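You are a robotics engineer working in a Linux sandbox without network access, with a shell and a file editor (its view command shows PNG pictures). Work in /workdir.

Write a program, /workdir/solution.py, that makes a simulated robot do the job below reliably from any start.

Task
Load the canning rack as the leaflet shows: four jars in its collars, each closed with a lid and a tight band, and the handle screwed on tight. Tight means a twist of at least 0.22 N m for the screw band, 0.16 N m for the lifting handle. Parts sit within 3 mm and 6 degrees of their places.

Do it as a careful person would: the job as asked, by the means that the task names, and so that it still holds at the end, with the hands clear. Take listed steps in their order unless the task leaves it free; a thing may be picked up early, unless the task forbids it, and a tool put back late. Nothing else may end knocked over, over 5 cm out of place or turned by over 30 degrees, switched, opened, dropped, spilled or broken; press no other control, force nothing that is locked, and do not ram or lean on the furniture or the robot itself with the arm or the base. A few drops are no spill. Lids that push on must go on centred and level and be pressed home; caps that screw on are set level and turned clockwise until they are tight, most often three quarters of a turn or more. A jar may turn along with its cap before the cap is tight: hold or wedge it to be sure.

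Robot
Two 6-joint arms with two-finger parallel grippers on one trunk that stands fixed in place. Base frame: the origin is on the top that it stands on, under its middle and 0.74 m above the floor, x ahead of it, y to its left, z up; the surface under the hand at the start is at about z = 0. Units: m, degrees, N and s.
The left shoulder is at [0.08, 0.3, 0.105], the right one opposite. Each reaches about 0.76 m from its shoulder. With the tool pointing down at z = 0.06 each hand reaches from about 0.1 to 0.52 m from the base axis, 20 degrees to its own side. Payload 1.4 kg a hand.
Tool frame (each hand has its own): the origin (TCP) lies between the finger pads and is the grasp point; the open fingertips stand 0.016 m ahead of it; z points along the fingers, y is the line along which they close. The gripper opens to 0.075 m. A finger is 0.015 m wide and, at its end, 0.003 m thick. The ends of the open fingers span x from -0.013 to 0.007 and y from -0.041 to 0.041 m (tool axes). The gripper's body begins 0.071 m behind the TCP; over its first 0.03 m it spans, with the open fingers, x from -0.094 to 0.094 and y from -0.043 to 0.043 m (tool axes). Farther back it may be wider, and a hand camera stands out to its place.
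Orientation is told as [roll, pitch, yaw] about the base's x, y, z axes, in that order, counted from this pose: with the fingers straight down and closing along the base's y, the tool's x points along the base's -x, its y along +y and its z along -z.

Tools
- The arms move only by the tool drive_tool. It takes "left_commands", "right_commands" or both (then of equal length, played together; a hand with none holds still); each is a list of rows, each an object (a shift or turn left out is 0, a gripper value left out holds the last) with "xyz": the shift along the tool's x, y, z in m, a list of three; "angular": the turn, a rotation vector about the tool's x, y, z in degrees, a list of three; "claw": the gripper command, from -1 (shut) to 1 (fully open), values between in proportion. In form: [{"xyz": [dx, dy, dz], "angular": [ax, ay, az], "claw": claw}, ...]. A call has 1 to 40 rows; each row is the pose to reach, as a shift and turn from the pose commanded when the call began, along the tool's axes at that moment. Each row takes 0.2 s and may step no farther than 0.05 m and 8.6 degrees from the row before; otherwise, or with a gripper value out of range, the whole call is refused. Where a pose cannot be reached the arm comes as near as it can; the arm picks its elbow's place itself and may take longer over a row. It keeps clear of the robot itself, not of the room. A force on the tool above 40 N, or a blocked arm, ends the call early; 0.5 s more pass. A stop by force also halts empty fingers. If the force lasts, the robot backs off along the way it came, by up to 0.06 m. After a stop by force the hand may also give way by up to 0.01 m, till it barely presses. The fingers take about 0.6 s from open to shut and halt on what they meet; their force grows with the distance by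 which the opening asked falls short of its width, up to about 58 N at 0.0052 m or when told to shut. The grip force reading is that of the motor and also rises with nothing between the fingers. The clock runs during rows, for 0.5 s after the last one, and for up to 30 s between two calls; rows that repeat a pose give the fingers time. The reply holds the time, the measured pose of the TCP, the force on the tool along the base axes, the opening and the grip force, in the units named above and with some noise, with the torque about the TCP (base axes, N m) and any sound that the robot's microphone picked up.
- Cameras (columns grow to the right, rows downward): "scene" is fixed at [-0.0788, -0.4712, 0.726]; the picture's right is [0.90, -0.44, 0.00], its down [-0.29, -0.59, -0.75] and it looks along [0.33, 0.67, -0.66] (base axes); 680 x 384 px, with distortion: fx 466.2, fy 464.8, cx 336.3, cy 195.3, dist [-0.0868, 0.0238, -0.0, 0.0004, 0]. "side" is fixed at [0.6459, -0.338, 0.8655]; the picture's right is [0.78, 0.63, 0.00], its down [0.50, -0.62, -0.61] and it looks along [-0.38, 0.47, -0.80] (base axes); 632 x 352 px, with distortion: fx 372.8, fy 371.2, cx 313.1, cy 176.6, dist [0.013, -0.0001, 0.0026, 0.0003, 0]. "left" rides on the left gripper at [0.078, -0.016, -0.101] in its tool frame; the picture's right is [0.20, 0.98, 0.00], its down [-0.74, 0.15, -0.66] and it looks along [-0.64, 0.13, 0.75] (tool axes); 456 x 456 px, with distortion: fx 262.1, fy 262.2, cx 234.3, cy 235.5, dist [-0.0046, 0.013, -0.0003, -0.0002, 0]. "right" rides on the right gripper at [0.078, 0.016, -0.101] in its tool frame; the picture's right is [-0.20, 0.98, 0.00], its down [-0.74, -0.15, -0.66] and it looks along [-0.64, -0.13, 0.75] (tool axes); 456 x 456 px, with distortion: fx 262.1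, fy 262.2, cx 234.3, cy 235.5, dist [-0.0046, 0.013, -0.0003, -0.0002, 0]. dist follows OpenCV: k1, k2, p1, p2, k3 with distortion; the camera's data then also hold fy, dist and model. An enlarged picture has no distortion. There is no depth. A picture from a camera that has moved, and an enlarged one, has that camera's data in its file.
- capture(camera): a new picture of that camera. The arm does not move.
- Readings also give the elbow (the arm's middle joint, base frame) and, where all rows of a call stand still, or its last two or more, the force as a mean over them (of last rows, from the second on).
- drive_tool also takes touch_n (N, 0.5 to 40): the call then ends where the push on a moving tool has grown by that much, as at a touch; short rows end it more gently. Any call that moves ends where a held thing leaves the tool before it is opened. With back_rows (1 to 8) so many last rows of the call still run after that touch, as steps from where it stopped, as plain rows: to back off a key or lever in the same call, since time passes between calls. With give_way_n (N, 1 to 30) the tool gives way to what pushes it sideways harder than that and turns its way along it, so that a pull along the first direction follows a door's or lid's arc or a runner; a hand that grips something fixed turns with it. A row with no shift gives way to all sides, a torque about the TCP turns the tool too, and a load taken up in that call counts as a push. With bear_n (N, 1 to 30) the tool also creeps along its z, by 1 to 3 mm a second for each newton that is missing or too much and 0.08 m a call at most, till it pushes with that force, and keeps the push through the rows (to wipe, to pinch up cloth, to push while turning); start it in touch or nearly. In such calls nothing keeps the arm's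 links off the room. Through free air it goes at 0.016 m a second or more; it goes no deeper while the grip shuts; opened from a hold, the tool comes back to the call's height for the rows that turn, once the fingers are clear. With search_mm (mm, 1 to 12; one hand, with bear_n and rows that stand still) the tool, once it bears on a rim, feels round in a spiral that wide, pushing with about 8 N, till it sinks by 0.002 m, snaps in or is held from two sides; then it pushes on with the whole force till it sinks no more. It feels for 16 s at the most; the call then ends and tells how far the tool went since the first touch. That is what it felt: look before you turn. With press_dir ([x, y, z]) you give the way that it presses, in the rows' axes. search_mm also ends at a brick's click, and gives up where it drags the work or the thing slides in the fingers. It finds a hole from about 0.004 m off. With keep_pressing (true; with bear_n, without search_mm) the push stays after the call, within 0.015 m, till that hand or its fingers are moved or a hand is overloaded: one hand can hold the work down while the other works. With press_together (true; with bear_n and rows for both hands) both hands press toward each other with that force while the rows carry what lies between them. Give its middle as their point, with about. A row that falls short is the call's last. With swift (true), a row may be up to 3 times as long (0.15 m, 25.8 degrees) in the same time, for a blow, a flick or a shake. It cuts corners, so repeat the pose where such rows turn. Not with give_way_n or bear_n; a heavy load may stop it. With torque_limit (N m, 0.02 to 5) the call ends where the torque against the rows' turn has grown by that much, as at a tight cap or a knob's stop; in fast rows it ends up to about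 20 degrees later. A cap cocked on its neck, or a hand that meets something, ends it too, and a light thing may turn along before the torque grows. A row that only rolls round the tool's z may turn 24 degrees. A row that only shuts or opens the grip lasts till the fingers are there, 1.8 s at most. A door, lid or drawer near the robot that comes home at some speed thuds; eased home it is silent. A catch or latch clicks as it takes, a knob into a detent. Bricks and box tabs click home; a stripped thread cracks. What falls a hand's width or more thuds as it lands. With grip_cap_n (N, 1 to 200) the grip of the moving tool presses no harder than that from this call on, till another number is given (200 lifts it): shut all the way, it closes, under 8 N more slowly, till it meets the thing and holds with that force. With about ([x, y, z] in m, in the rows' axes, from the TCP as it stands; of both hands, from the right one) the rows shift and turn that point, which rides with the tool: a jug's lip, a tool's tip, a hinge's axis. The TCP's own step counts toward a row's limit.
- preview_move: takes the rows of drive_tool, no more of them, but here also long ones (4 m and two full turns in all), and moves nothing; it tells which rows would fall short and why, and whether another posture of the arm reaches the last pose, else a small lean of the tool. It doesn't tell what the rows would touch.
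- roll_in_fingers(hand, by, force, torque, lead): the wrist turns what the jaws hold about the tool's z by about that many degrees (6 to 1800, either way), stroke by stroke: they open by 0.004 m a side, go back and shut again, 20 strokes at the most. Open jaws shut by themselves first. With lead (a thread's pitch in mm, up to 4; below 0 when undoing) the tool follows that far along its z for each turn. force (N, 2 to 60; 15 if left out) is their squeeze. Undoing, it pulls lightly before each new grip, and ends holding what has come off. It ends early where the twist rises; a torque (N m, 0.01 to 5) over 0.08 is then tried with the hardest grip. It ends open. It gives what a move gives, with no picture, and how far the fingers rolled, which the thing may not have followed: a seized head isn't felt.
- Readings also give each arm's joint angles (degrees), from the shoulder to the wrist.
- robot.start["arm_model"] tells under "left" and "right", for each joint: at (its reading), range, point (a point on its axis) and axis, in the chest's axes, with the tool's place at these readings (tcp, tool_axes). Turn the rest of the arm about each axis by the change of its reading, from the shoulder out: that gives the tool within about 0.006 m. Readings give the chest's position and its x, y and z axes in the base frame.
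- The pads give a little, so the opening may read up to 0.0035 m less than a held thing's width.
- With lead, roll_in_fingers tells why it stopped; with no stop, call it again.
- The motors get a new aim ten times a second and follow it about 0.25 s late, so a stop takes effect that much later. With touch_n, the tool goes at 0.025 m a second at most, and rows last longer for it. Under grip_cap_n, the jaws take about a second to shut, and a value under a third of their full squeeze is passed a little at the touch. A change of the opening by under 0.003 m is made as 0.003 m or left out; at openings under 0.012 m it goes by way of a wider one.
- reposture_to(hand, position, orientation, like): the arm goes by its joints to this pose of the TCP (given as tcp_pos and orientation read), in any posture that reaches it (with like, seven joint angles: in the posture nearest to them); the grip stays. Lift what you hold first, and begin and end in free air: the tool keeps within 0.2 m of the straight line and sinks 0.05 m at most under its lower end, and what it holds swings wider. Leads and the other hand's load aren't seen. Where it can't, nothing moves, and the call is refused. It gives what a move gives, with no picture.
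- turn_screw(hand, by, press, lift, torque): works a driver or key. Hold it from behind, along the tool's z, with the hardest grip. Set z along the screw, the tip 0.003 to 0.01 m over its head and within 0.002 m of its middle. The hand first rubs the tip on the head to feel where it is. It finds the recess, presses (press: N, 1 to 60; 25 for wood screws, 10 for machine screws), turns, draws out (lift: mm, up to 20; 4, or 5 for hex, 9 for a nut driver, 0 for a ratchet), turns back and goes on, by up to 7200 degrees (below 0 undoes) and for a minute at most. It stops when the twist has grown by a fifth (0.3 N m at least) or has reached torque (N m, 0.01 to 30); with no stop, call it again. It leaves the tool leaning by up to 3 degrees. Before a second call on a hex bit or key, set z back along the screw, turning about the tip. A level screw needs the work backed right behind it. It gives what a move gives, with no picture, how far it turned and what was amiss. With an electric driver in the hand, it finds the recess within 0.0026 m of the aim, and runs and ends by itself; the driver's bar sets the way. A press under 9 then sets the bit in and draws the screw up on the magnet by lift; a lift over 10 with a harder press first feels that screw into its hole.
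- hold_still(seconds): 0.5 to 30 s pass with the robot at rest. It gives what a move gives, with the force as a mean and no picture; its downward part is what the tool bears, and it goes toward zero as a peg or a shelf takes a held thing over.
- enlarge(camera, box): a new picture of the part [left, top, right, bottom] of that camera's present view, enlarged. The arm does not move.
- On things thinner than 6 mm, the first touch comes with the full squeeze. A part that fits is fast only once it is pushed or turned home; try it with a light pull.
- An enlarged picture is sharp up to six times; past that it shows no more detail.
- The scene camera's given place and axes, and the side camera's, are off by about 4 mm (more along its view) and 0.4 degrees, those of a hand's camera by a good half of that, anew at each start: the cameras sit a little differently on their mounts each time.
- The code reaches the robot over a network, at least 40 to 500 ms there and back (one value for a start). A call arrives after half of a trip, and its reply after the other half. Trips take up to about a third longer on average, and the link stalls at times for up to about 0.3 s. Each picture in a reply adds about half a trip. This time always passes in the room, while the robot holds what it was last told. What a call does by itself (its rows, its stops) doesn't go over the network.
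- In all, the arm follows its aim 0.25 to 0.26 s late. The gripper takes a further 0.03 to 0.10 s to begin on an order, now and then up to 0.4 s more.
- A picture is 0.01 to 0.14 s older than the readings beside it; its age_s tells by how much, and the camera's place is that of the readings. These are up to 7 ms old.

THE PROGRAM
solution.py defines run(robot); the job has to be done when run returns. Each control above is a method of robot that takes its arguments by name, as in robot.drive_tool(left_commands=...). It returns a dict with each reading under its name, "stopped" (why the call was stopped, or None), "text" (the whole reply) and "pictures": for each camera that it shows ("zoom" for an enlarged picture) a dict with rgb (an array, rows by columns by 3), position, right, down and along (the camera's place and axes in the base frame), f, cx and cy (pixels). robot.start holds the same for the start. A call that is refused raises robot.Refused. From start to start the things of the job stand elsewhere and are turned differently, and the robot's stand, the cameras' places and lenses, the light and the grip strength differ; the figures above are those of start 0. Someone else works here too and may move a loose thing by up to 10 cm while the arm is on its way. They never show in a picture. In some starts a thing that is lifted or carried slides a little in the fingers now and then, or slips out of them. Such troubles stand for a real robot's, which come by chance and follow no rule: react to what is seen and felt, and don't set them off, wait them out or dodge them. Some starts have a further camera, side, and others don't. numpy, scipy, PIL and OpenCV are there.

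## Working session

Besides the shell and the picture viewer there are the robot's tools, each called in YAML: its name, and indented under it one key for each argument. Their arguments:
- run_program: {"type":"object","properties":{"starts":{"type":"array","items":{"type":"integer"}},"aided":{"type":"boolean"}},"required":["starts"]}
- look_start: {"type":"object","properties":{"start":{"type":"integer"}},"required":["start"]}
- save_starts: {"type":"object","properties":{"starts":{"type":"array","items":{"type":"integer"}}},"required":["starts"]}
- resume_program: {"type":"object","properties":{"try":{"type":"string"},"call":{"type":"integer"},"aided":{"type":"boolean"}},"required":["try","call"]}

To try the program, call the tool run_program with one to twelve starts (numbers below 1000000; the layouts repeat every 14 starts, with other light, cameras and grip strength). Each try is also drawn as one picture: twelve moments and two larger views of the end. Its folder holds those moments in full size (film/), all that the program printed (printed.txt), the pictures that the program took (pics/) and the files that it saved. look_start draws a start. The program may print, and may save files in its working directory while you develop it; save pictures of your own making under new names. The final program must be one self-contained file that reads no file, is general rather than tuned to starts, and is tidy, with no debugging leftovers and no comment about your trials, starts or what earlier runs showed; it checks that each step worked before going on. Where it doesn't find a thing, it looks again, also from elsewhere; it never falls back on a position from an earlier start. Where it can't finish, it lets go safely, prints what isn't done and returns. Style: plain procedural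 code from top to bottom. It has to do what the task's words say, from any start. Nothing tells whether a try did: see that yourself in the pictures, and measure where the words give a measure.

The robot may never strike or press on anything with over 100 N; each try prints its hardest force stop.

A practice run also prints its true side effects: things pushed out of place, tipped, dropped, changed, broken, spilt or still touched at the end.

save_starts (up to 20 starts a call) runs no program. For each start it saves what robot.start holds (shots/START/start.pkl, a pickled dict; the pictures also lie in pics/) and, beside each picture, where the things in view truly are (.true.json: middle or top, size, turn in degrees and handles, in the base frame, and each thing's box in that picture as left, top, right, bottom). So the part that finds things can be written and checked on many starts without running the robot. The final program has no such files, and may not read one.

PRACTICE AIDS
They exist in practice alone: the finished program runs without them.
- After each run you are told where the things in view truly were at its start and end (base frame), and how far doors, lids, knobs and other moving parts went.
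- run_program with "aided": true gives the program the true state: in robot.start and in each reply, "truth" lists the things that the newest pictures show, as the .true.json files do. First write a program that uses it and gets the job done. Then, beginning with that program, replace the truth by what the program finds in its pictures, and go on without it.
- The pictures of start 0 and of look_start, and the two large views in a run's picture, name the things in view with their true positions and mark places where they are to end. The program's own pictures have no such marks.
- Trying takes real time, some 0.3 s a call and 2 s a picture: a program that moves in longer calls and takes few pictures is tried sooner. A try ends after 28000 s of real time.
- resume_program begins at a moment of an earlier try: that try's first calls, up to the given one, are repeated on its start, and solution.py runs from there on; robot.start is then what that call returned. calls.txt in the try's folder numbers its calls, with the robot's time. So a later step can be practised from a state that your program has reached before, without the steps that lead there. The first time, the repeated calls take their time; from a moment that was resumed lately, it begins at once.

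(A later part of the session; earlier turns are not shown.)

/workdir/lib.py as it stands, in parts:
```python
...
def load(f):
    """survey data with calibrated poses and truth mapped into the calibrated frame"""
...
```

```bash
cd /workdir; sed -n 240,275p runs/040_start22/log.txt | cut -c1-230; grep -E "^\[ *(50[3-9]|51[0-2]) " runs/040_start22/all.txt | cut -c1-330; echo; sed -n 335,385p runs/040_start26/log.txt | cut -c1-230
```

```text
[ 472  825.7]     turned l [180.8  48.   67.8] q [ -54.   -1.  119.   65.    1. -110.] lean 2 F [1.7, -1.8, -0.6] M [0.02, 0.0, -0.01] w 0.0682 g 0.1
[ 473  825.7]     fit band@[181.3  51.3  59.4] sc 0.74 err [-1.1  1.  -0.6] tilt 0 yaw -83.0 moved [-0.6  0.7  0.2]
[ 478  839.7]     turned l [183.6  52.1  69.4] q [-71.  -1. 118.  66.  -1. 111.] lean 2 F [-2.4, -1.0, 11.6] M [-0.29, 0.01, 0.09] w 0.0518 g 24.7
[ 480  847.8]     turned l [180.8  47.8  65.4] q [ -54.   -1.  119.   64.    1. -110.] lean 1 F [2.3, -2.9, 1.0] M [-0.01, -0.01, 0.0] w 0.0678 g 0.0
[ 481  847.8]     fit band@[181.1  51.3  56.9] sc 0.73 err [-1.2  1.  -0.1] tilt 0 yaw 42.0 moved [-0.1 -0.1 -0.1]
[ 485  856.3]     turned l [180.5  52.3  72. ] q [-62.  13. 102.  69.   0.  -1.] lean 1 F [1.3, 0.4, 13.8] M [-0.31, 0.13, 0.13] w 0.0517 g 24.7
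[ 487  861.4]     turned l [181.   50.6  67. ] q [ -53.   -1.  119.   65.    1. -110.] lean 1 F [0.9, -1.3, -0.3] M [-0.03, -0.01, -0.02] w 0.0677 g 0.1
[ 488  861.4]     fit band@[180.   52.   56.8] sc 0.71 err [-1.4  0.7 -0.2] tilt 0 yaw -76.0 moved [-1.2  0.7 -0.2]
[ 499  879.3]     wedge 4 [0.32, 0.31, 0.29, 0.31] l [179.4  50.3  71.4] q [-54.   6. 110.  66.   1. -63.] lean 1 F [-1.2, 2.2, 0.2] M [-0.12, 0.03, 0.04] w 0.0515 g 50.7
[ 502  883.0]   screwed down
[ 502  883.0] CKPT 502 ['band', 'band', 'band', 'lid']
[ 502  883.0] errand band [ 502.  -207.9    0. ] r [ 502.  -207.9   16.5] q [ 7. 45. 66. 70.  0. 69.] lean 0 slot 3 cpu 1.1
[ 507  896.2]      STOP {} stopped in row 3 (right hand): the force on the tool passed its limit at 52 N (the readings are from after the stop); the commanded pose is now the me
[ 508  896.2]   fit band@[ 504.8 -208.5   -4.1] sc 0.76 err [-1.6 -0.8 -4.1] tilt 0 yaw 125.0 moved [ 1.3 -2.8 -4.1]
[ 509  897.9]        STOP {} stopped in row 4 (right hand): the force on the tool passed its limit at 47 N (the readings are from after the stop); the commanded pose is now the me
[ 509  897.9]   settle left 59.4
[ 515  904.7] pick_up False r [ 512.7 -220.9  130.5] q [ 8. 39. 49. 84.  7. 72.] lean 11 F [4.6, 1.2, 1.5] M [-0.05, 0.01, -0.01] w 0.072 g 0.0
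[ 515  904.7] CKPT 515 ['band', 'band', 'band', 'lid']
[ 515  904.7] errand band [ 505.2 -206.4    0. ] r [ 505.2 -206.4   16.5] q [ 8. 52. 53. 75.  0. 39.] lean 0 slot 3 cpu 1.5
[ 520  916.1]   fit band@[ 505.4 -209.    -1.9] sc 0.77 err [-0.9 -1.3 -1.9] tilt 0 yaw 125.0 moved [ 0.9 -2.8 -1.9]
[ 528  927.8] pick_up True r [ 438.8 -222.6  114.7] q [ 8. 32. 65. 83.  0. 38.] lean 1 F [2.9, 0.1, 1.2] M [0.02, 0.0, 0.01] w 0.052 g 23.2
[ 530  931.7]   track_rack [239.9  75.9   0. ] [-0.4 -0.4]
[ 531  931.7]   fit lid@[269.   14.4  66. ] sc 0.11 err [-0.4 -0.9 -1. ] tilt 5 yaw -93.0 moved [ 3.5 -2.   0. ]
[ 531  931.7]   find_rack_again
[ 533  934.5]     track_rack [239.7  78.2   0. ] [-0.6  1.9]
[ 533  934.5]   rack [239.7  78.2   0. ]
[ 535  940.8]   track_rack [240.3  72.9   0. ] [-0.1 -3.4]
[ 536  940.8]   fit lid@[268.8  14.9  66. ] sc 0.51 err [-0.6 -0.4 -1. ] tilt 5 yaw -93.0 moved [0.5 0.4 0. ]
[ 537  943.1]   held [ 0.   0.  16.5]
[ 538  943.1]     fit band@[266.6  18.9 102.3] sc 0.60 ax [-0.015, -0.007, 1.0] err [-0.9  0.5 -0.7] tilt 1 yaw 172.0 moved [-2.1 -0.1  2.3]
[ 538  943.1]     fit band@[266.9  18.9 101.8] sc 0.59 ax [-0.02, -0.008, 1.0] err [-0.6  0.5 -1.2] tilt 1 yaw 172.0 moved [ 0.8  0.3 -0.2]
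[ 538  943.1]     fit band@[265.9  18.9 102.9] sc 0.58 err [-1.5  0.5 -0.1] tilt 1 yaw 172.0 moved [-0.3  0.3  1. ]
[ 538  943.1]   held [ 0.2  0.3 15.5]
[ 539  944.9]   lower to r [269.1  14.6  77.5] q [53. 31. 76. 74. -0. 38.] lean 0
[ 545  953.0]   left 1.7 r [268.8  15.2  79.2] q [52. 31. 75. 75. -1. 38.] lean 0 F [2.7, 2.3, 9.9] M [0.09, 0.08, -0.02] w 0.0518 g 22.9
[ 548  955.7]     fit band@[265.3  17.   61.8] sc 0.76 err [-1.1  0.7 -0.2] tilt 0 yaw 172.0 moved [ 0.5  0.1 -0.2]
[ 503  887.9] l 14 [ 29.5 390.1 -30. ] -> [ 88.5 458.1 172.1] [1.7, -6.9, 80.7] F [0.3, 1.6, 0.4] M [0.03, 0.03, 0.01] w 0.0685 {} 
[ 504  891.5] r 14 [134.3 418.4  21.7] -> [ 456.7 -217.4  118.6] [-1.3, 0.5, -62.2] F [-1.4, -0.7, 0.5] M [0.0, 0.06, 0.07] w 0.075 {} 
[ 506  895.0] r 4 [-12.7  45.2  32.6] -> [ 504.3 -212.9   98.6] [0.1, -2.3, -64.2] F [-8.9, 1.5, 22.7] M [-1.61, -2.22, -0.54] w 0.0714 {} 
[ 507  896.2] r 4 [ 9.1  2.5 57.1] -> [ 505.8 -217.2   99.8] [0.8, -5.0, -64.3] F [-9.2, 1.5, 11.1] M [-0.97, -1.19, -0.16] w 0.0717 {} 
[ 509  897.9] r 5 [13.8  2.2 61.7] -> [ 516.1 -219.6   94.7] [3.2, -7.6, -64.7] F [-5.4, 1.0, 9.2] M [-0.76, -0.83, -0.04] w 0.0718 {} 
[ 510  898.9] r 6 [26.1 -9.9 81.6] -> [ 519.1 -220.2   96.1] [4.1, -8.4, -64.8] F [-4.9, -1.0, -1.8] M [-0.03, -0.05, -0.03] w 0.072 {'touch_n': 6} 
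[ 511  900.1] r 6 [ 29.2 -13.7  81.9] -> [ 518.2 -220.2   96.4] [3.7, -8.3, -64.8] F [-3.7, -1.6, -1.1] M [-0.03, -0.03, -0.01] w 0.072 {'touch_n': 11} 
[ 512  901.6] r 6 [ 28.7 -12.3  82.6] -> [ 519.6 -220.9   94.9] [4.5, -8.8, -64.9] F [-5.4, -0.4, -0.6] M [-0.08, -0.03, 0.02] w 0.072 {'touch_n': 16} 

[ 704 1250.0]     turned l [154.4 122.5 106.9] q [ -51.  -22.  124.   73.    4. -112.] lean 0 F [1.6, -1.2, 1.2] M [-0.01, 0.03, -0.04] w 0.0457 g 0.0
[ 705 1250.0]     fit handle@[152.8 122.9  13.7] sc 0.38 err [ 1.3  1.3 -1.3] tilt 0 yaw 94.0 moved [-0.3  0.3 -0.1]
[ 709 1264.3]     turned l [152.5 122.  110. ] q [-75. -21. 123.  74.   4. 113.] lean 0 F [-2.3, -0.1, 12.8] M [0.16, 0.05, 0.03] w 0.0286 g 21.9
[ 711 1273.0]     turned l [153.3 123.3 106.9] q [ -51.  -23.  125.   73.    3. -112.] lean 1 F [2.3, -0.1, 1.0] M [-0.01, 0.02, -0.03] w 0.0457 g 0.1
[ 712 1273.0]     fit handle@[154.2 127.5   9.8] sc 0.32 err [ 2.7  5.9 -5.2] tilt 0 yaw -154.0 moved [ 1.4  4.6 -3. ]
[ 716 1286.4]     turned l [148.8 123.5 105.9] q [-74. -22. 125.  73.   6. 115.] lean 2 F [-3.1, -0.9, 10.2] M [-0.1, 0.04, 0.07] w 0.0286 g 21.5
[ 718 1295.0]     turned l [155.6 129.2 104.6] q [ -50.  -22.  125.   73.    3. -110.] lean 1 F [0.9, 0.2, 0.6] M [0.03, 0.05, 0.0] w 0.0457 g 0.0
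[ 719 1295.0]     fit handle@[152.7 123.1  11.1] sc 0.36 err [ 1.2  1.6 -2.9] tilt 0 yaw -42.0 moved [-1.5 -4.3 -0.9]
[ 724 1309.7]     turned l [152.9 121.8 107.7] q [-75. -21. 124.  73.   4. 114.] lean 0 F [-4.1, 1.5, 10.8] M [-0.09, -0.01, 0.12] w 0.0286 g 21.8
[ 726 1318.4]     turned l [154.3 122.1 105.2] q [ -51.  -22.  125.   72.    3. -112.] lean 1 F [2.3, -0.5, 0.2] M [0.03, -0.01, -0.01] w 0.0457 g 0.0
[ 727 1318.4]     fit handle@[158.6 128.3  10.9] sc 0.27 err [ 7.   6.7 -2.1] tilt 0 yaw 70.0 moved [ 5.9  5.2 -1.1]
[ 734 1334.0]          STOP {'bear_n': 12, 'torque_limit': 0.16} stopped in row 27 (left hand): the torque grew by the amount asked; the commanded pose is now the measured one
[ 734 1334.0]     turned l [148.6 113.9 108. ] q [-70. -11. 116.  68.   8.  47.] lean 5 F [-2.2, 1.2, 1.7] M [-0.02, -0.02, -0.08] w 0.0281 g 21.9
[ 736 1340.6]     turned l [169.9 141.2 108.4] q [ -48.  -22.  124.   75.   -1. -109.] lean 5 F [1.5, -0.8, -0.3] M [-0.02, -0.02, -0.04] w 0.0461 g 0.1
[ 737 1340.6]     fit handle@[166.3 131.   15.3] sc 0.27 err [14.7  8.5  3.3] tilt 0 yaw -112.0 moved [7.7 2.7 3.3]
[ 742 1348.8]        STOP {'grip_cap_n': 25} stopped in row 1 (left hand): the held thing left the tool; the commanded pose is now the measured one
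[ 744 1351.8] ld)
         ~~~~~^^^^^^^
  File "solution.py", line 2010, in take_next_step
    mount_handle(world)
    ~~~~~~~~~~~~^^^^^^^
  File "solution.py", line 2128, in g
    try: r=f(*a,**k)
           ~^^^^^^^^
  File "solution.py", line 1982, in mount_handle
    screw_down(taker, first, last, handle, turned)
    ~~~~~~~~~~^^^^^^^^^^^^^^^^^^^^^^^^^^^^^^^^^^^^
  File "solution.py", line 2128, in g
    try: r=f(*a,**k)
           ~^^^^^^^^
  File "solution.py", line 1790, in screw_down
    raise RuntimeError(f"the {kind} would not screw down tight")
RuntimeError: the handle would not screw down tight

[ 745 1355.5] CKPT 745 ['band', 'band', 'band', 'band']
[ 745 1355.5]   turner left [  62.4 -187.6]
[ 747 1359.3]   fit handle@[153.1 119.5  14.5] sc 0.43 err [ 0.6 -1.   2.5] tilt 0 yaw -112.0 moved [ 0.6 -1.7  0. ]
[ 748 1361.0]   lower to l [153.1 119.5 114.5] q [ -51.  -21.  122.   75.    4. -112.] lean 0
[ 752 1366.4]   left -2.0 l [151.8 120.2 112.5] q [ -52.  -21.  123.   74.    4. -113.] lean 0 F [1.5, -2.0, 1.8] M [0.02, 0.04, 0.03] w 0.0461 g 0.2
[ 753 1366.4]     fit handle@[153.4 121.5  11.2] sc 0.44 err [ 0.9  1.  -0.8] tilt 0 yaw -112.0 moved [ 0.3  2.  -3.3]
[ 759 1374.6]          STOP {'bear_n': 12, 'torque_limit': 0.16} stopped in row 3 (left hand): the torque grew by the amount asked; the commanded pose is now the measured one
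[ 759 1374.6]     turned l [152.5 120.4 110. ] q [ -50.  -21.  123.   73.    4. -106.] lean 1 F [3.4, 0.0, 3.5] M [0.03, 0.13, -0.23] w 0.0288 g 21.3
[ 761 1376.8]     turned l [153.2 121.1 109. ] q [ -50.  -21.  124.   73.    5. -112.] lean 1 F [0.9, -1.3, 2.0] M [0.0, -0.02, -0.01] w 0.0457 g 0.1
[ 762 1376.8]     fit handle@[153.5 121.6  11.6] sc 0.42 err [ 0.9  1.1 -0.4] tilt 0 yaw -113.0 moved [ 0.1  0.1 -0.4]
[ 768 1387.0]          STOP {'bear_n': 12, 'torque_limit': 0.28} stopped in row 8 (left hand): the torque grew by the amount asked; the commanded pose is now the measured one
[ 768 1387.0]     turned l [153.2 120.8 111.8] q [-50. -19. 122.  73.   4. -97.] lean 1 F [0.8, 0.7, 2.4] M [0.0, 0.05, -0.06] w 0.0284 g 58.1
[ 771 1390.9]   screwed down
[ 772 1394.5] END
```

```bash
cd /workdir; sed -n 40,75p runs/040_start19/log.txt | cut -c1-200; echo ...; grep -n -E "wedge|fit band|screwed down|turner|CKPT" runs/040_start19/log.txt | sed -n '/band/,$p' | cut -c1-210 | sed -n 1,200p | awk -F: '$1>170 && $1<315' | cut -c1-200
```

```text
[ 116  217.8]   held [ 0.  0. 45.]
[ 117  217.8]     fit jar@[ 235.6 -104.3   89.6] sc 0.41 err [-0.5  0.3 -1.4] tilt 0 yaw 113.0 moved [-0.3 -0.3  0.9]
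[ 117  217.8]     fit jar@[ 236.  -103.8   88.7] sc 0.34 err [-0.1  0.8 -2.3] tilt 0 yaw 113.0 moved [-1.3 -1.2  2.1]
[ 117  217.8]     fit jar@[ 235.3 -104.6   90.2] sc 0.42 err [-0.8  0.  -0.8] tilt 0 yaw 113.0 moved [ 0.7  0.9 -0.5]
[ 117  217.8]   held [-1.2  0.1 45.5]
[ 118  219.6]   lower to r [ 232.4 -103.2   49.5] q [ 48.  10. 111.  59.  -1.  -1.] lean 0
[ 121  224.7]   left -1.4 r [ 233.  -101.3   48. ] q [ 49.  10. 111.  58.  -1.  -1.] lean 0 F [1.8, 0.6, 1.6] M [-0.07, 0.16, -0.02] w 0.0556 g 21.6
[ 124  227.8]     fit jar@[ 233.5 -102.7    4. ] sc 0.47 err [-0.6 -0.1  0. ] tilt 0 yaw 113.0 moved [0.4 0.5 0. ]
[ 124  227.8]   sits True
[ 124  227.8] put_in_slot True
[ 124  227.8] CKPT 124 ['collar', 'collar', 'jar', 'jar']
[ 124  227.8] errand jar [356.  127.3   0. ] l [356.  127.3  45. ] q [-32.  27.  89.  64.   0.  14.] lean 0 slot 0 cpu 2.9
[ 130  244.4]   fit jar@[355.8 128.8   0. ] sc 0.72 err [-3.6  4.1  0. ] tilt 0 yaw 105.0 moved [ 0.3 -0.1  0. ]
[ 135  253.6] pick_up True l [356.5 128.9 132.7] q [-32.  26.  71.  83.   0.  15.] lean 0 F [0.8, -1.0, -2.0] M [-0.04, -0.05, -0.02] w 0.0551 g 20.9
[ 137  256.8]   track_rack [174.7 -76.1   0. ] [0.2 2.6]
[ 138  256.8]   fit collar@[196.8 -16.2   0. ] sc 0.49 moved [-0.8 -0.6  0. ]
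[ 139  259.0]   held [ 0.  0. 45.]
[ 140  259.0]     fit jar@[196.  -17.3  84.9] sc 0.30 err [ 0.6 -0.4 -4.1] tilt 0 yaw 85.0 moved [ 0.7  0.5 -0.7]
[ 140  259.0]     fit jar@[194.4 -16.3  88.3] sc 0.46 err [-1.   0.6 -0.7] tilt 0 yaw 85.0 moved [-0.1 -0.4 -1.3]
[ 140  259.0]     fit jar@[194.4 -16.3  88.3] sc 0.46 err [-1.   0.6 -0.7] tilt 0 yaw 85.0 moved [-0.1 -0.4 -1.3]
[ 140  259.0]   held [-0.3 -0.3 46.3]
[ 141  260.7]   lower to l [196.9 -15.8  50.3] q [-66.  27.  87.  66.   1.   1.] lean 0
[ 147  269.0]   left -0.9 l [196.2 -16.4  49.4] q [-66.  27.  87.  65.   1.   1.] lean 0 F [0.7, -0.3, 2.1] M [0.03, 0.04, 0.03] w 0.0551 g 20.8
[ 150  272.2]     fit jar@[196.5 -15.8   4. ] sc 0.52 err [-1.9  1.3  0. ] tilt 0 yaw 85.0 moved [-0.3  0.4  0. ]
[ 150  272.2]   sits True
[ 150  272.2] put_in_slot True
[ 150  272.2] SEARCH jar
[ 168  304.6] CKPT 168 ['jar', 'collar', 'jar', 'jar']
[ 168  304.6] errand jar [60.7 82.8  0. ] r [60.7 82.8 45. ] q [83. 28. 87. 64. -1. 72.] lean 0 slot 1 cpu 2.1
[ 174  320.2]   fit jar@[62.3 83.7  0. ] sc 0.66 err [-1.5 -1.1  0. ] tilt 0 yaw -6.0 moved [0.9 1.  0. ]
[ 178  328.3] pick_up True r [ 63.3  83.7 135.1] q [83. 27. 68. 84. -1. 72.] lean 0 F [-0.2, -4.0, -4.0] M [0.01, -0.01, -0.07] w 0.0554 g 21.6
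[ 180  331.2]   track_rack [172.8 -79.7   0. ] [-1.7 -0.9]
[ 181  331.2]   fit collar@[113.2 -56.6   0. ] sc 0.56 moved [1.  0.3 0. ]
[ 182  333.6]   held [ 0.  0. 45.]
[ 183  333.6]     fit jar@[114.3 -53.2  91.1] sc 0.40 err [-1.6 -1.3 -0.9] tilt 0 yaw 14.0 moved [-0.3 -0.1 -0.1]
[ 183  333.6]     fit jar@[117.2 -50.8  87. ] sc 0.26 err [ 1.2  1.  -5. ] tilt 0 yaw 14.0 moved [ 0.8  1.2 -0.1]
...
172:[ 342  605.9]     fit band@[197.1 -18.6  59.8] sc 0.72 err [-0.2 -0.5 -1.2] tilt 0 yaw -40.0 moved [ 0.2 -1.6  0.7]
175:[ 349  626.8]     fit band@[198. -17.  57.] sc 0.60 err [-0.4  0.1 -1. ] tilt 0 yaw 81.0 moved [ 0.8  1.6 -0.1]
178:[ 356  643.2]     fit band@[196.6 -18.7  56.6] sc 0.69 err [-0.8 -0.6 -0.4] tilt 0 yaw -71.0 moved [-1.4 -1.6 -0.4]
179:[ 366  660.1]     wedge 4 [0.26, 0.32, 0.32, 0.27] r [199.6 -19.6  71.4] q [ 71.  13. 102.  64.   1. -67.] lean 2 F [-0.7, -1.9, 2.8] M [-0.09, -0.13, 0.04] w 0.0513 g 56.1
180:[ 369  663.9]   screwed down
181:[ 369  663.9] CKPT 369 ['band', 'lid', 'lid', 'lid']
183:[ 374  680.0]   fit band@[ 360.3 -478.5    0.2] sc 0.81 err [4.4 1.9 0.2] tilt 0 yaw 34.0 moved [ 0.5 -0.9  0.2]
188:[ 385  698.5]     fit band@[236.6 -97.6  98.8] sc 0.64 ax [-0.016, -0.016, 1.0] err [ 0.3  0.9 -0.2] tilt 1 yaw -149.0 moved [ 0.8  1.1 -1.4]
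189:[ 385  698.5]     fit band@[236.6 -97.6  98.8] sc 0.63 ax [-0.016, -0.016, 1.0] err [ 0.3  0.9 -0.2] tilt 1 yaw -149.0 moved [-0.9 -0.8  0.5]
190:[ 385  698.5]     fit band@[235.8 -98.4  99.9] sc 0.59 err [-0.4  0.3  0.9] tilt 1 yaw -149.0 moved [ 0.   0.3 -2.3]
194:[ 392  707.4]     fit band@[ 233.7 -103.1   61.7] sc 0.73 err [-1.4 -0.5 -0.3] tilt 0 yaw -149.0 moved [ 0.3 -0.  -0.3]
197:[ 392  707.4] CKPT 392 ['band', 'lid', 'lid', 'band']
198:[ 392  707.4]   turner right [168.4 -71.6]
199:[ 394  712.4]   fit band@[ 234.3 -102.2   62. ] sc 0.76 err [-0.9  0.4  0. ] tilt 0 yaw -149.0 moved [-0.3  1.1  0. ]
202:[ 399  718.1]     fit band@[ 234.2 -102.2   61.4] sc 0.74 err [-0.9  0.4 -0.6] tilt 0 yaw -149.0 moved [-0.   0.  -0.6]
205:[ 409  743.2]     fit band@[ 236.9 -102.7   58.9] sc 0.71 err [-0.3 -0.  -1.1] tilt 0 yaw -25.0 moved [ 2.6 -0.5  0.1]
208:[ 418  766.2]     fit band@[ 236.2 -101.2   56.9] sc 0.71 err [ 0.   0.4 -1.1] tilt 0 yaw 95.0 moved [-0.7  1.4 -0.1]
211:[ 426  781.9]     fit band@[ 236.2 -102.8   56.4] sc 0.75 err [ 0.1  0.9 -0.6] tilt 0 yaw -18.0 moved [ 0.  -1.5 -0.6]
212:[ 436  798.9]     wedge 4 [0.32, 0.36, 0.27, 0.33] r [ 237.8 -104.5   69.4] q [ 56.   3. 114.  62.   0. -65.] lean 1 F [-1.2, -0.8, 4.8] M [-0.12, -0.04, 0.05] w 0.0524 g 56.2
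213:[ 439  802.7]   screwed down
214:[ 439  802.7] CKPT 439 ['band', 'lid', 'lid', 'band']
216:[ 444  813.8]   fit band@[ 136.7 -420.6   -0.2] sc 0.77 err [ 3.  -2.4 -0.2] tilt 0 yaw -26.0 moved [ 0.9 -0.8 -0.2]
221:[ 457  832.4]     fit band@[ 151.8 -139.    97.9] sc 0.55 ax [-0.017, -0.022, 1.0] err [ 1.1  0.3 -2.1] tilt 1 yaw 44.0 moved [-0.8 -1.2  2. ]
222:[ 457  832.4]     fit band@[ 151.8 -139.1   98. ] sc 0.56 ax [-0.017, -0.022, 1.0] err [ 1.   0.2 -2. ] tilt 1 yaw 44.0 moved [ 0.4  0.9 -2. ]
223:[ 457  832.4]     fit band@[ 151.3 -139.7   98.9] sc 0.54 err [ 0.6 -0.3 -1.1] tilt 1 yaw 44.0 moved [-0.1  0.3 -3. ]
227:[ 465  842.3]     fit band@[ 151.8 -141.    62.3] sc 0.72 err [-0.9 -0.6  0.3] tilt 0 yaw 44.0 moved [0.4 0.  0.3]
230:[ 465  842.3] CKPT 465 ['band', 'lid', 'band', 'band']
231:[ 465  842.3]   turner right [185. -65.]
232:[ 467  847.2]   fit band@[ 152.3 -141.5   62. ] sc 0.76 err [-0.4 -1.   0. ] tilt 0 yaw 44.0 moved [ 0.8 -0.3  0. ]
235:[ 472  852.9]     fit band@[ 152.4 -140.9   61.5] sc 0.76 err [-0.2 -0.4 -0.5] tilt 0 yaw 44.0 moved [ 0.1  0.6 -0.5]
238:[ 478  874.2]     fit band@[ 152.3 -139.5   61.2] sc 0.73 err [ 0.6 -1.1 -0.8] tilt 0 yaw 161.0 moved [-0.1  1.4  2.5]
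241:[ 487  898.2]     fit band@[ 152.6 -139.5   59.5] sc 0.75 err [ 0.9 -1.  -0.5] tilt 0 yaw -84.0 moved [0.3 0.1 1.1]
244:[ 495  920.4]     fit band@[ 152.5 -138.9   57.9] sc 0.72 err [ 0.8 -0.4 -1.1] tilt 0 yaw 27.0 moved [-0.1  0.6  0.9]
247:[ 503  936.0]     fit band@[ 153.1 -140.9   57.7] sc 0.75 err [ 0.5 -0.5 -1.3] tilt 0 yaw -95.0 moved [ 0.6 -2.1  0.7]
248:[ 513  952.5]     wedge 3 [0.04, 0.32, 0.28, 0.23] r [ 155.5 -140.9   70.4] q [ 71. -15. 130.  65.  -0. -67.] lean 1 F [0.0, 1.2, 5.4] M [-0.06, -0.09, 0.02] w 0.0516 g 53.8
249:[ 516  956.7]   screwed down
250:[ 516  956.7] CKPT 516 ['band', 'lid', 'band', 'band']
252:[ 522  975.9]   fit band@[466.5  21.6  -1.4] sc 0.78 err [-1.4  5.4 -1.4] tilt 0 yaw -21.0 moved [ 0.9 -1.3 -1.4]
258:[ 537  997.0]     fit band@[119.6 -55.7 101.8] sc 0.58 ax [-0.029, 0.0, 1.0] err [ 0.6 -0.7 -0.2] tilt 0 yaw 108.0 moved [-1.3  0.1  2.2]
259:[ 537  997.0]     fit band@[121.7 -55.3  99.5] sc 0.40 ax [-0.104, 0.002, 0.995] err [ 2.2 -0.4 -2.6] tilt 0 yaw 108.0 moved [ 0.2  0.5 -0.2]
260:[ 537  997.0]     fit band@[118.9 -55.9 102.7] sc 0.52 err [ 0.1 -0.9  0.7] tilt 0 yaw 108.0 moved [ 0.5 -0.1  1.1]
264:[ 547 1009.1]     fit band@[117.8 -56.1  62.7] sc 0.78 err [-0.  -0.2  0.7] tilt 0 yaw 108.0 moved [-0.4 -0.   0.7]
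267:[ 547 1009.1] CKPT 547 ['band', 'band', 'band', 'band']
268:[ 547 1009.1]   turner right [87.1 22.1]
269:[ 550 1020.3]   fit band@[117.9 -56.4  62. ] sc 0.76 err [ 0.1 -0.4  0. ] tilt 0 yaw 108.0 moved [2.7 1.8 0. ]
272:[ 558 1029.3]     fit band@[117.5 -56.2  62.4] sc 0.80 err [-0.3 -0.3  0.4] tilt 0 yaw 108.0 moved [-0.4  0.1  0.4]
275:[ 566 1042.3]     fit band@[116.9 -56.2  61.4] sc 0.75 err [-1.9 -0.3 -0.6] tilt 0 yaw 39.0 moved [-0.6 -0.  -0.3]
278:[ 573 1054.6]     fit band@[115.7 -56.7  60.6] sc 0.78 err [-1.1 -0.7 -0.4] tilt 0 yaw -22.0 moved [-1.2 -0.4 -0.1]
281:[ 580 1066.5]     fit band@[115.7 -56.7  60.2] sc 0.77 err [-1.1 -0.7  0.2] tilt 0 yaw -83.0 moved [0.  0.  0.4]
284:[ 588 1079.5]     fit band@[116.2 -56.5  59.8] sc 0.72 err [-1.6  0.4 -0.2] tilt 0 yaw -143.0 moved [0.4 0.1 0.3]
287:[ 598 1094.9]     fit band@[115.  -56.   59.5] sc 0.74 err [-1.8 -0.1 -0.5] tilt 0 yaw 157.0 moved [-1.2  0.5  0.4]
290:[ 608 1110.0]     fit band@[114.8 -56.7  59.3] sc 0.73 err [-2.  -0.7  0.3] tilt 0 yaw 98.0 moved [-0.2 -0.7  0.5]
293:[ 617 1124.2]     fit band@[115.6 -56.4  59.3] sc 0.72 err [-1.2 -0.5  0.3] tilt 0 yaw 37.0 moved [0.8 0.2 0.7]
296:[ 627 1139.3]     fit band@[115.2 -56.5  58.8] sc 0.73 err [-1.6 -0.6 -0.2] tilt 0 yaw -23.0 moved [-0.4 -0.1  0.2]
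299:[ 637 1154.4]     fit band@[114.8 -56.6  58.5] sc 0.74 err [-2.  -0.6 -0.5] tilt 0 yaw -84.0 moved [-0.5 -0.1  0.4]
302:[ 645 1167.4]     fit band@[115.5 -56.6  58. ] sc 0.76 err [-1.3 -0.7 -0. ] tilt 0 yaw -144.0 moved [ 0.7 -0.1  0.2]
305:[ 654 1181.0]     fit band@[114.5 -56.5  57.2] sc 0.75 err [-2.3 -0.5  0.2] tilt 0 yaw 155.0 moved [-0.9  0.1 -0.1]
308:[ 662 1193.5]     fit band@[114.7 -57.   57.3] sc 0.74 err [-1.1 -1.   0.3] tilt 0 yaw 95.0 moved [ 0.2 -0.5  0.3]
311:[ 670 1206.0]     fit band@[114.3 -56.6  57.5] sc 0.74 err [-1.5 -0.7  0.5] tilt 0 yaw 37.0 moved [-0.4  0.3  0.5]
312:[ 683 1225.7]     wedge 4 [0.18, 0.27, 0.25, 0.25] r [114.5 -57.8  70.4] q [ 71.   4. 113.  63.  -1.  31.] lean 0 F [-0.9, -2.6, 3.3] M [0.15, -0.1, 0.05] w 0.0518 g 54.4
313:[ 686 1229.9]   screwed down
314:[ 686 1229.9] CKPT 686 ['band', 'band', 'band', 'band']
```

```bash
cd /workdir; ls runs/040_start19; cat runs/040_start19/printed.txt | tail -30 | cut -c1-300; python3 - <<'E'
import pickle,glob
for f in sorted(glob.glob('runs/040_start19/views/0[3-7]*_fit.pkl')):
    v=pickle.load(open(f,'rb'))
    n=int(f.split('/')[-1][:4])
    if n in (457,465,467,472,478,487,495,503,537,547,670):
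        T=v['T']
        print(n,[(t['name'][:6],[round(x*1000,1) for x in t['centre']],t['tilt'],t['yaw']) for t in v['truth'] if abs(t['centre'][0]+T[0][0]-0.152)<0.012 and abs(t['centre'][1]+T[0][1]+0.14)<0.012])
E
grep -n -E "fit lid|left " runs/040_start19/log.txt | sed -n 1,60p | cut -c1-170 | grep -E "15[0-9]\.[0-9]* +-1[34]"
```

```text
all.txt
calls.txt
ckpt
film
film.png
log.txt
pics
printed.txt
solution.py
views
The rack is loaded: four jars with lids and tight bands, and the handle is tight.
457 [('curran', [154.0, -141.0, 36.0], 0, 175.0), ('sealin', [153.0, -141.0, 68.0], 0, -13.0), ('screw ', [152.0, -140.0, 107.0], 1, 44.0)]
465 [('curran', [154.0, -141.0, 36.0], 0, 175.0), ('sealin', [153.0, -141.0, 68.0], 0, -13.0), ('screw ', [154.0, -141.0, 69.0], 0, 44.0)]
467 [('curran', [154.0, -141.0, 36.0], 0, 175.0), ('sealin', [153.0, -141.0, 68.0], 0, -13.0), ('screw ', [154.0, -141.0, 69.0], 0, 44.0)]
472 [('curran', [154.0, -141.0, 36.0], 0, 175.0), ('sealin', [153.0, -141.0, 68.0], 0, -13.0), ('screw ', [154.0, -141.0, 69.0], 0, 44.0)]
478 [('curran', [153.0, -139.0, 36.0], 0, -47.0), ('sealin', [153.0, -140.0, 68.0], 0, 125.0), ('screw ', [153.0, -139.0, 69.0], 0, 161.0)]
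487 [('curran', [153.0, -139.0, 36.0], 0, -142.0), ('sealin', [153.0, -139.0, 68.0], 0, 30.0), ('screw ', [153.0, -139.0, 67.0], 0, -84.0)]
495 [('curran', [153.0, -139.0, 36.0], 0, 112.0), ('sealin', [153.0, -139.0, 68.0], 0, -76.0), ('screw ', [153.0, -139.0, 66.0], 0, 27.0)]
503 [('curran', [154.0, -141.0, 36.0], 0, 7.0), ('sealin', [154.0, -141.0, 68.0], 0, 179.0), ('screw ', [154.0, -141.0, 66.0], 0, -95.0)]
537 [('curran', [155.0, -141.0, 36.0], 0, -28.0), ('sealin', [155.0, -142.0, 68.0], 0, 144.0), ('screw ', [155.0, -141.0, 66.0], 0, -145.0)]
547 [('curran', [155.0, -141.0, 36.0], 0, -28.0), ('sealin', [155.0, -142.0, 68.0], 0, 144.0), ('screw ', [155.0, -141.0, 66.0], 0, -145.0)]
670 [('curran', [155.0, -142.0, 36.0], 0, -27.0), ('sealin', [155.0, -142.0, 68.0], 0, 144.0), ('screw ', [155.0, -142.0, 66.0], 0, -145.0)]
30:[  99  189.0]   left -1.7 r [ 150.2 -141.6   48.7] q [ 60.  -7. 129.  58.  -1.  -1.] lean 0 F [0.0, -0.5, 1.0] M [-0.08, 0.02, -0.01] w 0.0556 g 21.7
106:[ 232  416.5]     fit lid@[ 152.6 -139.1  106.4] sc 0.46 ax [-0.015, -0.024, 1.0] err [-0.1 -0.7 -0.6] tilt 0 yaw -13.0 moved [-0.8 -1.2  1.9]
107:[ 232  416.5]     fit lid@[ 152.6 -139.1  106.4] sc 0.46 ax [-0.015, -0.024, 1.0] err [-0.1 -0.7 -0.6] tilt 0 yaw -13.0 moved [ 0.3  0.6 -0.2]
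108:[ 232  416.5]     fit lid@[ 151.7 -140.3  108.4] sc 0.48 err [-0.9 -1.9  1.4] tilt 0 yaw -13.0 moved [-0.5 -0.6  1.8]
111:[ 239  425.4]   left 9.6 r [ 150.6 -140.5   86.2] q [ 60.  -9. 122.  67.  -1.  -1.] lean 0 F [-0.1, 0.7, 0.1] M [0.0, 0.05, 0.01] w 0.0459 g 11.7
112:[ 242  428.1]     fit lid@[ 150.4 -141.3   65.3] sc 0.75 err [-0.2 -0.9 -0.7] tilt 0 yaw -12.0 moved [-0.   0.6 -0.7]
219:[ 455  830.1]   fit lid@[ 151.4 -141.1   66. ] sc 0.81 err [-0.2 -0.6  0. ] tilt 0 yaw -13.0 moved [-0.1  0.1  0. ]
226:[ 462  839.5]   left -0.4 r [ 151.8 -139.9   81.1] q [ 59.  -8. 123.  66.  -1.  -2.] lean 0 F [-0.1, -0.4, 0.3] M [0.04, 0.02, -0.01] w 0.0518 g 22.6
234:[ 471  852.9]   left -2.9 r [ 152.7 -140.9   74.6] q [  71.  -24.  135.   69.   -1. -115.] lean 0 F [0.5, 0.1, 1.3] M [-0.02, 0.05, 0.06] w 0.0689 g 0.1
```

```bash
cd /workdir; cat > t70.py <<'E'
import pickle,glob,sys,numpy as np
def wrap(a): return (a+180)%360-180
for d in sorted(glob.glob('runs/%s_start*'%sys.argv[1])):
    seq={}
    for f in sorted(glob.glob(d+'/views/*_fit.pkl')):
        v=pickle.load(open(f,'rb'))
        if v['part']['kind']!='band' or v['T'] is None: continue
        p=v['part']['place']
        if not 0.05<p[2]<0.066: continue
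        def near(n):
            c=[t for t in v['truth'] if t['name'].startswith(n)]
            return min(c,key=lambda t:np.linalg.norm((v['T'][0]+v['T'][1]@np.array(t['centre'])-p)[:2])) if c else None
        b,j,l=near('screw'),near('curr'),near('seal')
        if not(b and j and l): continue
        key=next((k for k in seq if np.hypot(k[0]-p[0],k[1]-p[1])<0.025),(p[0],p[1]))
        seq.setdefault(key,[]).append((b['yaw'],j['yaw'],b['centre'][2],l['centre'][2],p[2],np.hypot(l['centre'][0]-j['centre'][0],l['centre'][1]-j['centre'][1])))
    for k,s in seq.items():
        rel=0;out=[]
        for a,b in zip(s,s[1:]):
            db=(b[0]-a[0]); db=-((-db+15)%360-15); dj=(b[1]-a[1]); dj=-((-dj+15)%360-15)
            if abs(db)<2 and abs(dj)<2: continue
            rel+=db-dj; out.append(f"{-db:.0f}/{-dj:.0f}:{-rel:.0f}@{b[2]*1000:.0f}({b[4]*1000+7:.1f})")
        print(d[-2:],'lid',s[0][3],s[-1][3],' '.join(out[:9]))
E
python3 t70.py 040
```

```text
15 lid 0.068 0.067 239/4:235@67(66.2) 239/20:454@64(63.9) 111/112:453@64(63.9)
15 lid 0.068 0.067 242/3:239@67(66.0) 246/31:454@64(64.1) 114/114:454@64(64.1)
15 lid 0.068 0.067 239/4:235@67(66.5) 239/21:453@64(64.0) 130/129:454@64(64.1)
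15 lid 0.068 0.067 250/4:246@67(66.4) 250/43:453@64(63.9) 109/108:454@64(63.9)
16 lid 0.068 0.067 247/6:241@67(65.7) 240/28:453@64(63.6) 108/107:454@64(63.6)
16 lid 0.068 0.067 247/4:243@67(66.4) 250/39:454@64(64.1) 111/112:453@64(64.1)
16 lid 0.068 0.067 118/4:114@68(68.0) 117/1:230@67(66.6) 116/1:345@66(65.2) 115/8:452@64(64.1) 113/111:454@64(64.1) 107/108:453@64(64.0)
16 lid 0.068 0.067 241/4:237@67(65.9) 239/22:454@64(63.4) 116/116:454@64(63.6)
17 lid 0.068 0.067 247/5:242@67(65.9) 251/40:453@64(63.7) 113/113:453@64(63.7)
17 lid 0.068 0.067 245/1:244@67(66.3) 246/36:454@64(63.5) 112/112:454@64(63.9)
17 lid 0.068 0.067 242/3:239@67(66.1) 241/26:454@64(63.6) 112/112:454@64(64.0)
17 lid 0.068 0.067 245/1:244@67(66.1) 245/36:453@64(63.8) 117/116:454@64(63.6)
18 lid 0.068 0.067 236/4:232@67(66.2) 242/22:452@64(63.2) 113/112:453@64(63.6)
18 lid 0.068 0.067 237/18:219@67(66.3) 241/7:453@64(63.6) 112/111:454@64(63.6)
18 lid 0.068 0.067 236/55:181@67(67.1) 243/4:420@65(64.3) 166/133:453@64(64.2)
18 lid 0.068 0.067 237/2:235@67(65.8) 239/20:454@64(63.0) 114/113:455@64(63.6)
19 lid 0.068 0.068 237/71:166@68(66.8) 239/46:359@65(64.0) 152/57:454@64(63.6)
19 lid 0.068 0.067 236/4:232@67(65.9) 240/46:426@65(63.9) 113/86:453@64(63.4)
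19 lid 0.068 0.068 243/222:21@69(68.2) 245/95:171@67(66.5) 249/106:314@66(64.9) 122/105:331@66(64.7)
19 lid 0.068 0.068 69/1:68@69(68.4) 61/0:129@68(67.6) 61/0:190@67(67.2) 60/37:213@67(66.8) 60/23:250@67(66.5) 59/43:266@66(66.3) 61/23:304@66(66.3) 60/63:301@66(65.8) 61/26:336@66(65.5)
20 lid 0.068 0.067 241/2:239@67(66.5) 246/31:454@64(63.9) 122/122:454@64(63.9)
20 lid 0.068 0.067 237/4:233@67(66.8) 237/18:452@64(63.9) 160/159:453@64(63.7)
20 lid 0.068 0.067 235/4:231@67(66.1) 233/11:453@64(64.2) 106/105:454@64(64.0)
20 lid 0.068 0.068 234/8:226@67(66.2) 233/11:448@64(63.9) 114/109:453@64(63.2)
21 lid 0.068 0.067 244/4:240@67(66.2) 243/31:452@64(63.9) 106/105:453@64(63.7)
21 lid 0.068 0.067 231/2:229@67(66.4) 240/16:453@64(63.7) 129/128:454@64(63.9)
21 lid 0.068 0.067 232/6:226@67(66.3) 237/10:453@64(63.1) 112/111:454@64(63.9)
21 lid 0.068 0.067 235/6:229@67(66.2) 234/10:453@64(64.0) 107/106:454@64(63.8)
22 lid 0.068 0.067 238/6:232@67(66.1) 242/22:452@64(63.5) 113/112:453@64(63.6)
22 lid 0.068 0.067 242/3:239@67(65.7) 238/24:453@64(63.4) 111/111:453@64(63.4)
22 lid 0.068 0.067 241/9:232@67(66.4) 235/14:453@64(63.9) 118/117:454@64(63.8)
22 lid 0.068 0.067 240/7:233@67(65.9) 240/20:453@64(64.0) 114/113:454@64(63.7)
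26 lid 0.068 0.067 252/5:247@67(67.0) 248/41:454@64(64.1) 163/163:454@64(64.9)
26 lid 0.068 0.067 77/1:76@69(67.6) 74/1:149@68(66.9) 76/1:224@67(65.9) 74/0:298@66(65.2) 76/0:374@65(64.4) 74/0:448@64(63.6) 75/71:452@64(64.0) 72/71:453@64(64.1)
26 lid 0.068 0.067 239/2:237@67(65.9) 239/23:453@64(63.6) 115/114:454@64(63.9)
26 lid 0.068 0.067 124/3:121@68(68.2) 122/1:242@67(66.8) 119/2:359@65(65.4) 119/25:453@64(64.4) 120/119:454@64(64.6) 108/108:454@64(64.6)
27 lid 0.068 0.067 230/1:229@67(66.3) 235/10:454@64(63.7) 119/119:454@64(63.7)
27 lid 0.068 0.068 234/4:230@67(66.1) 231/10:451@64(63.9) 116/114:453@64(64.0)
27 lid 0.068 0.067 241/133:108@68(67.9) 235/8:335@66(65.0) 233/115:453@64(63.6) 113/112:454@64(63.9)
27 lid 0.068 0.067 237/4:233@67(66.1) 239/20:452@64(63.7) 117/116:453@64(63.7)
```

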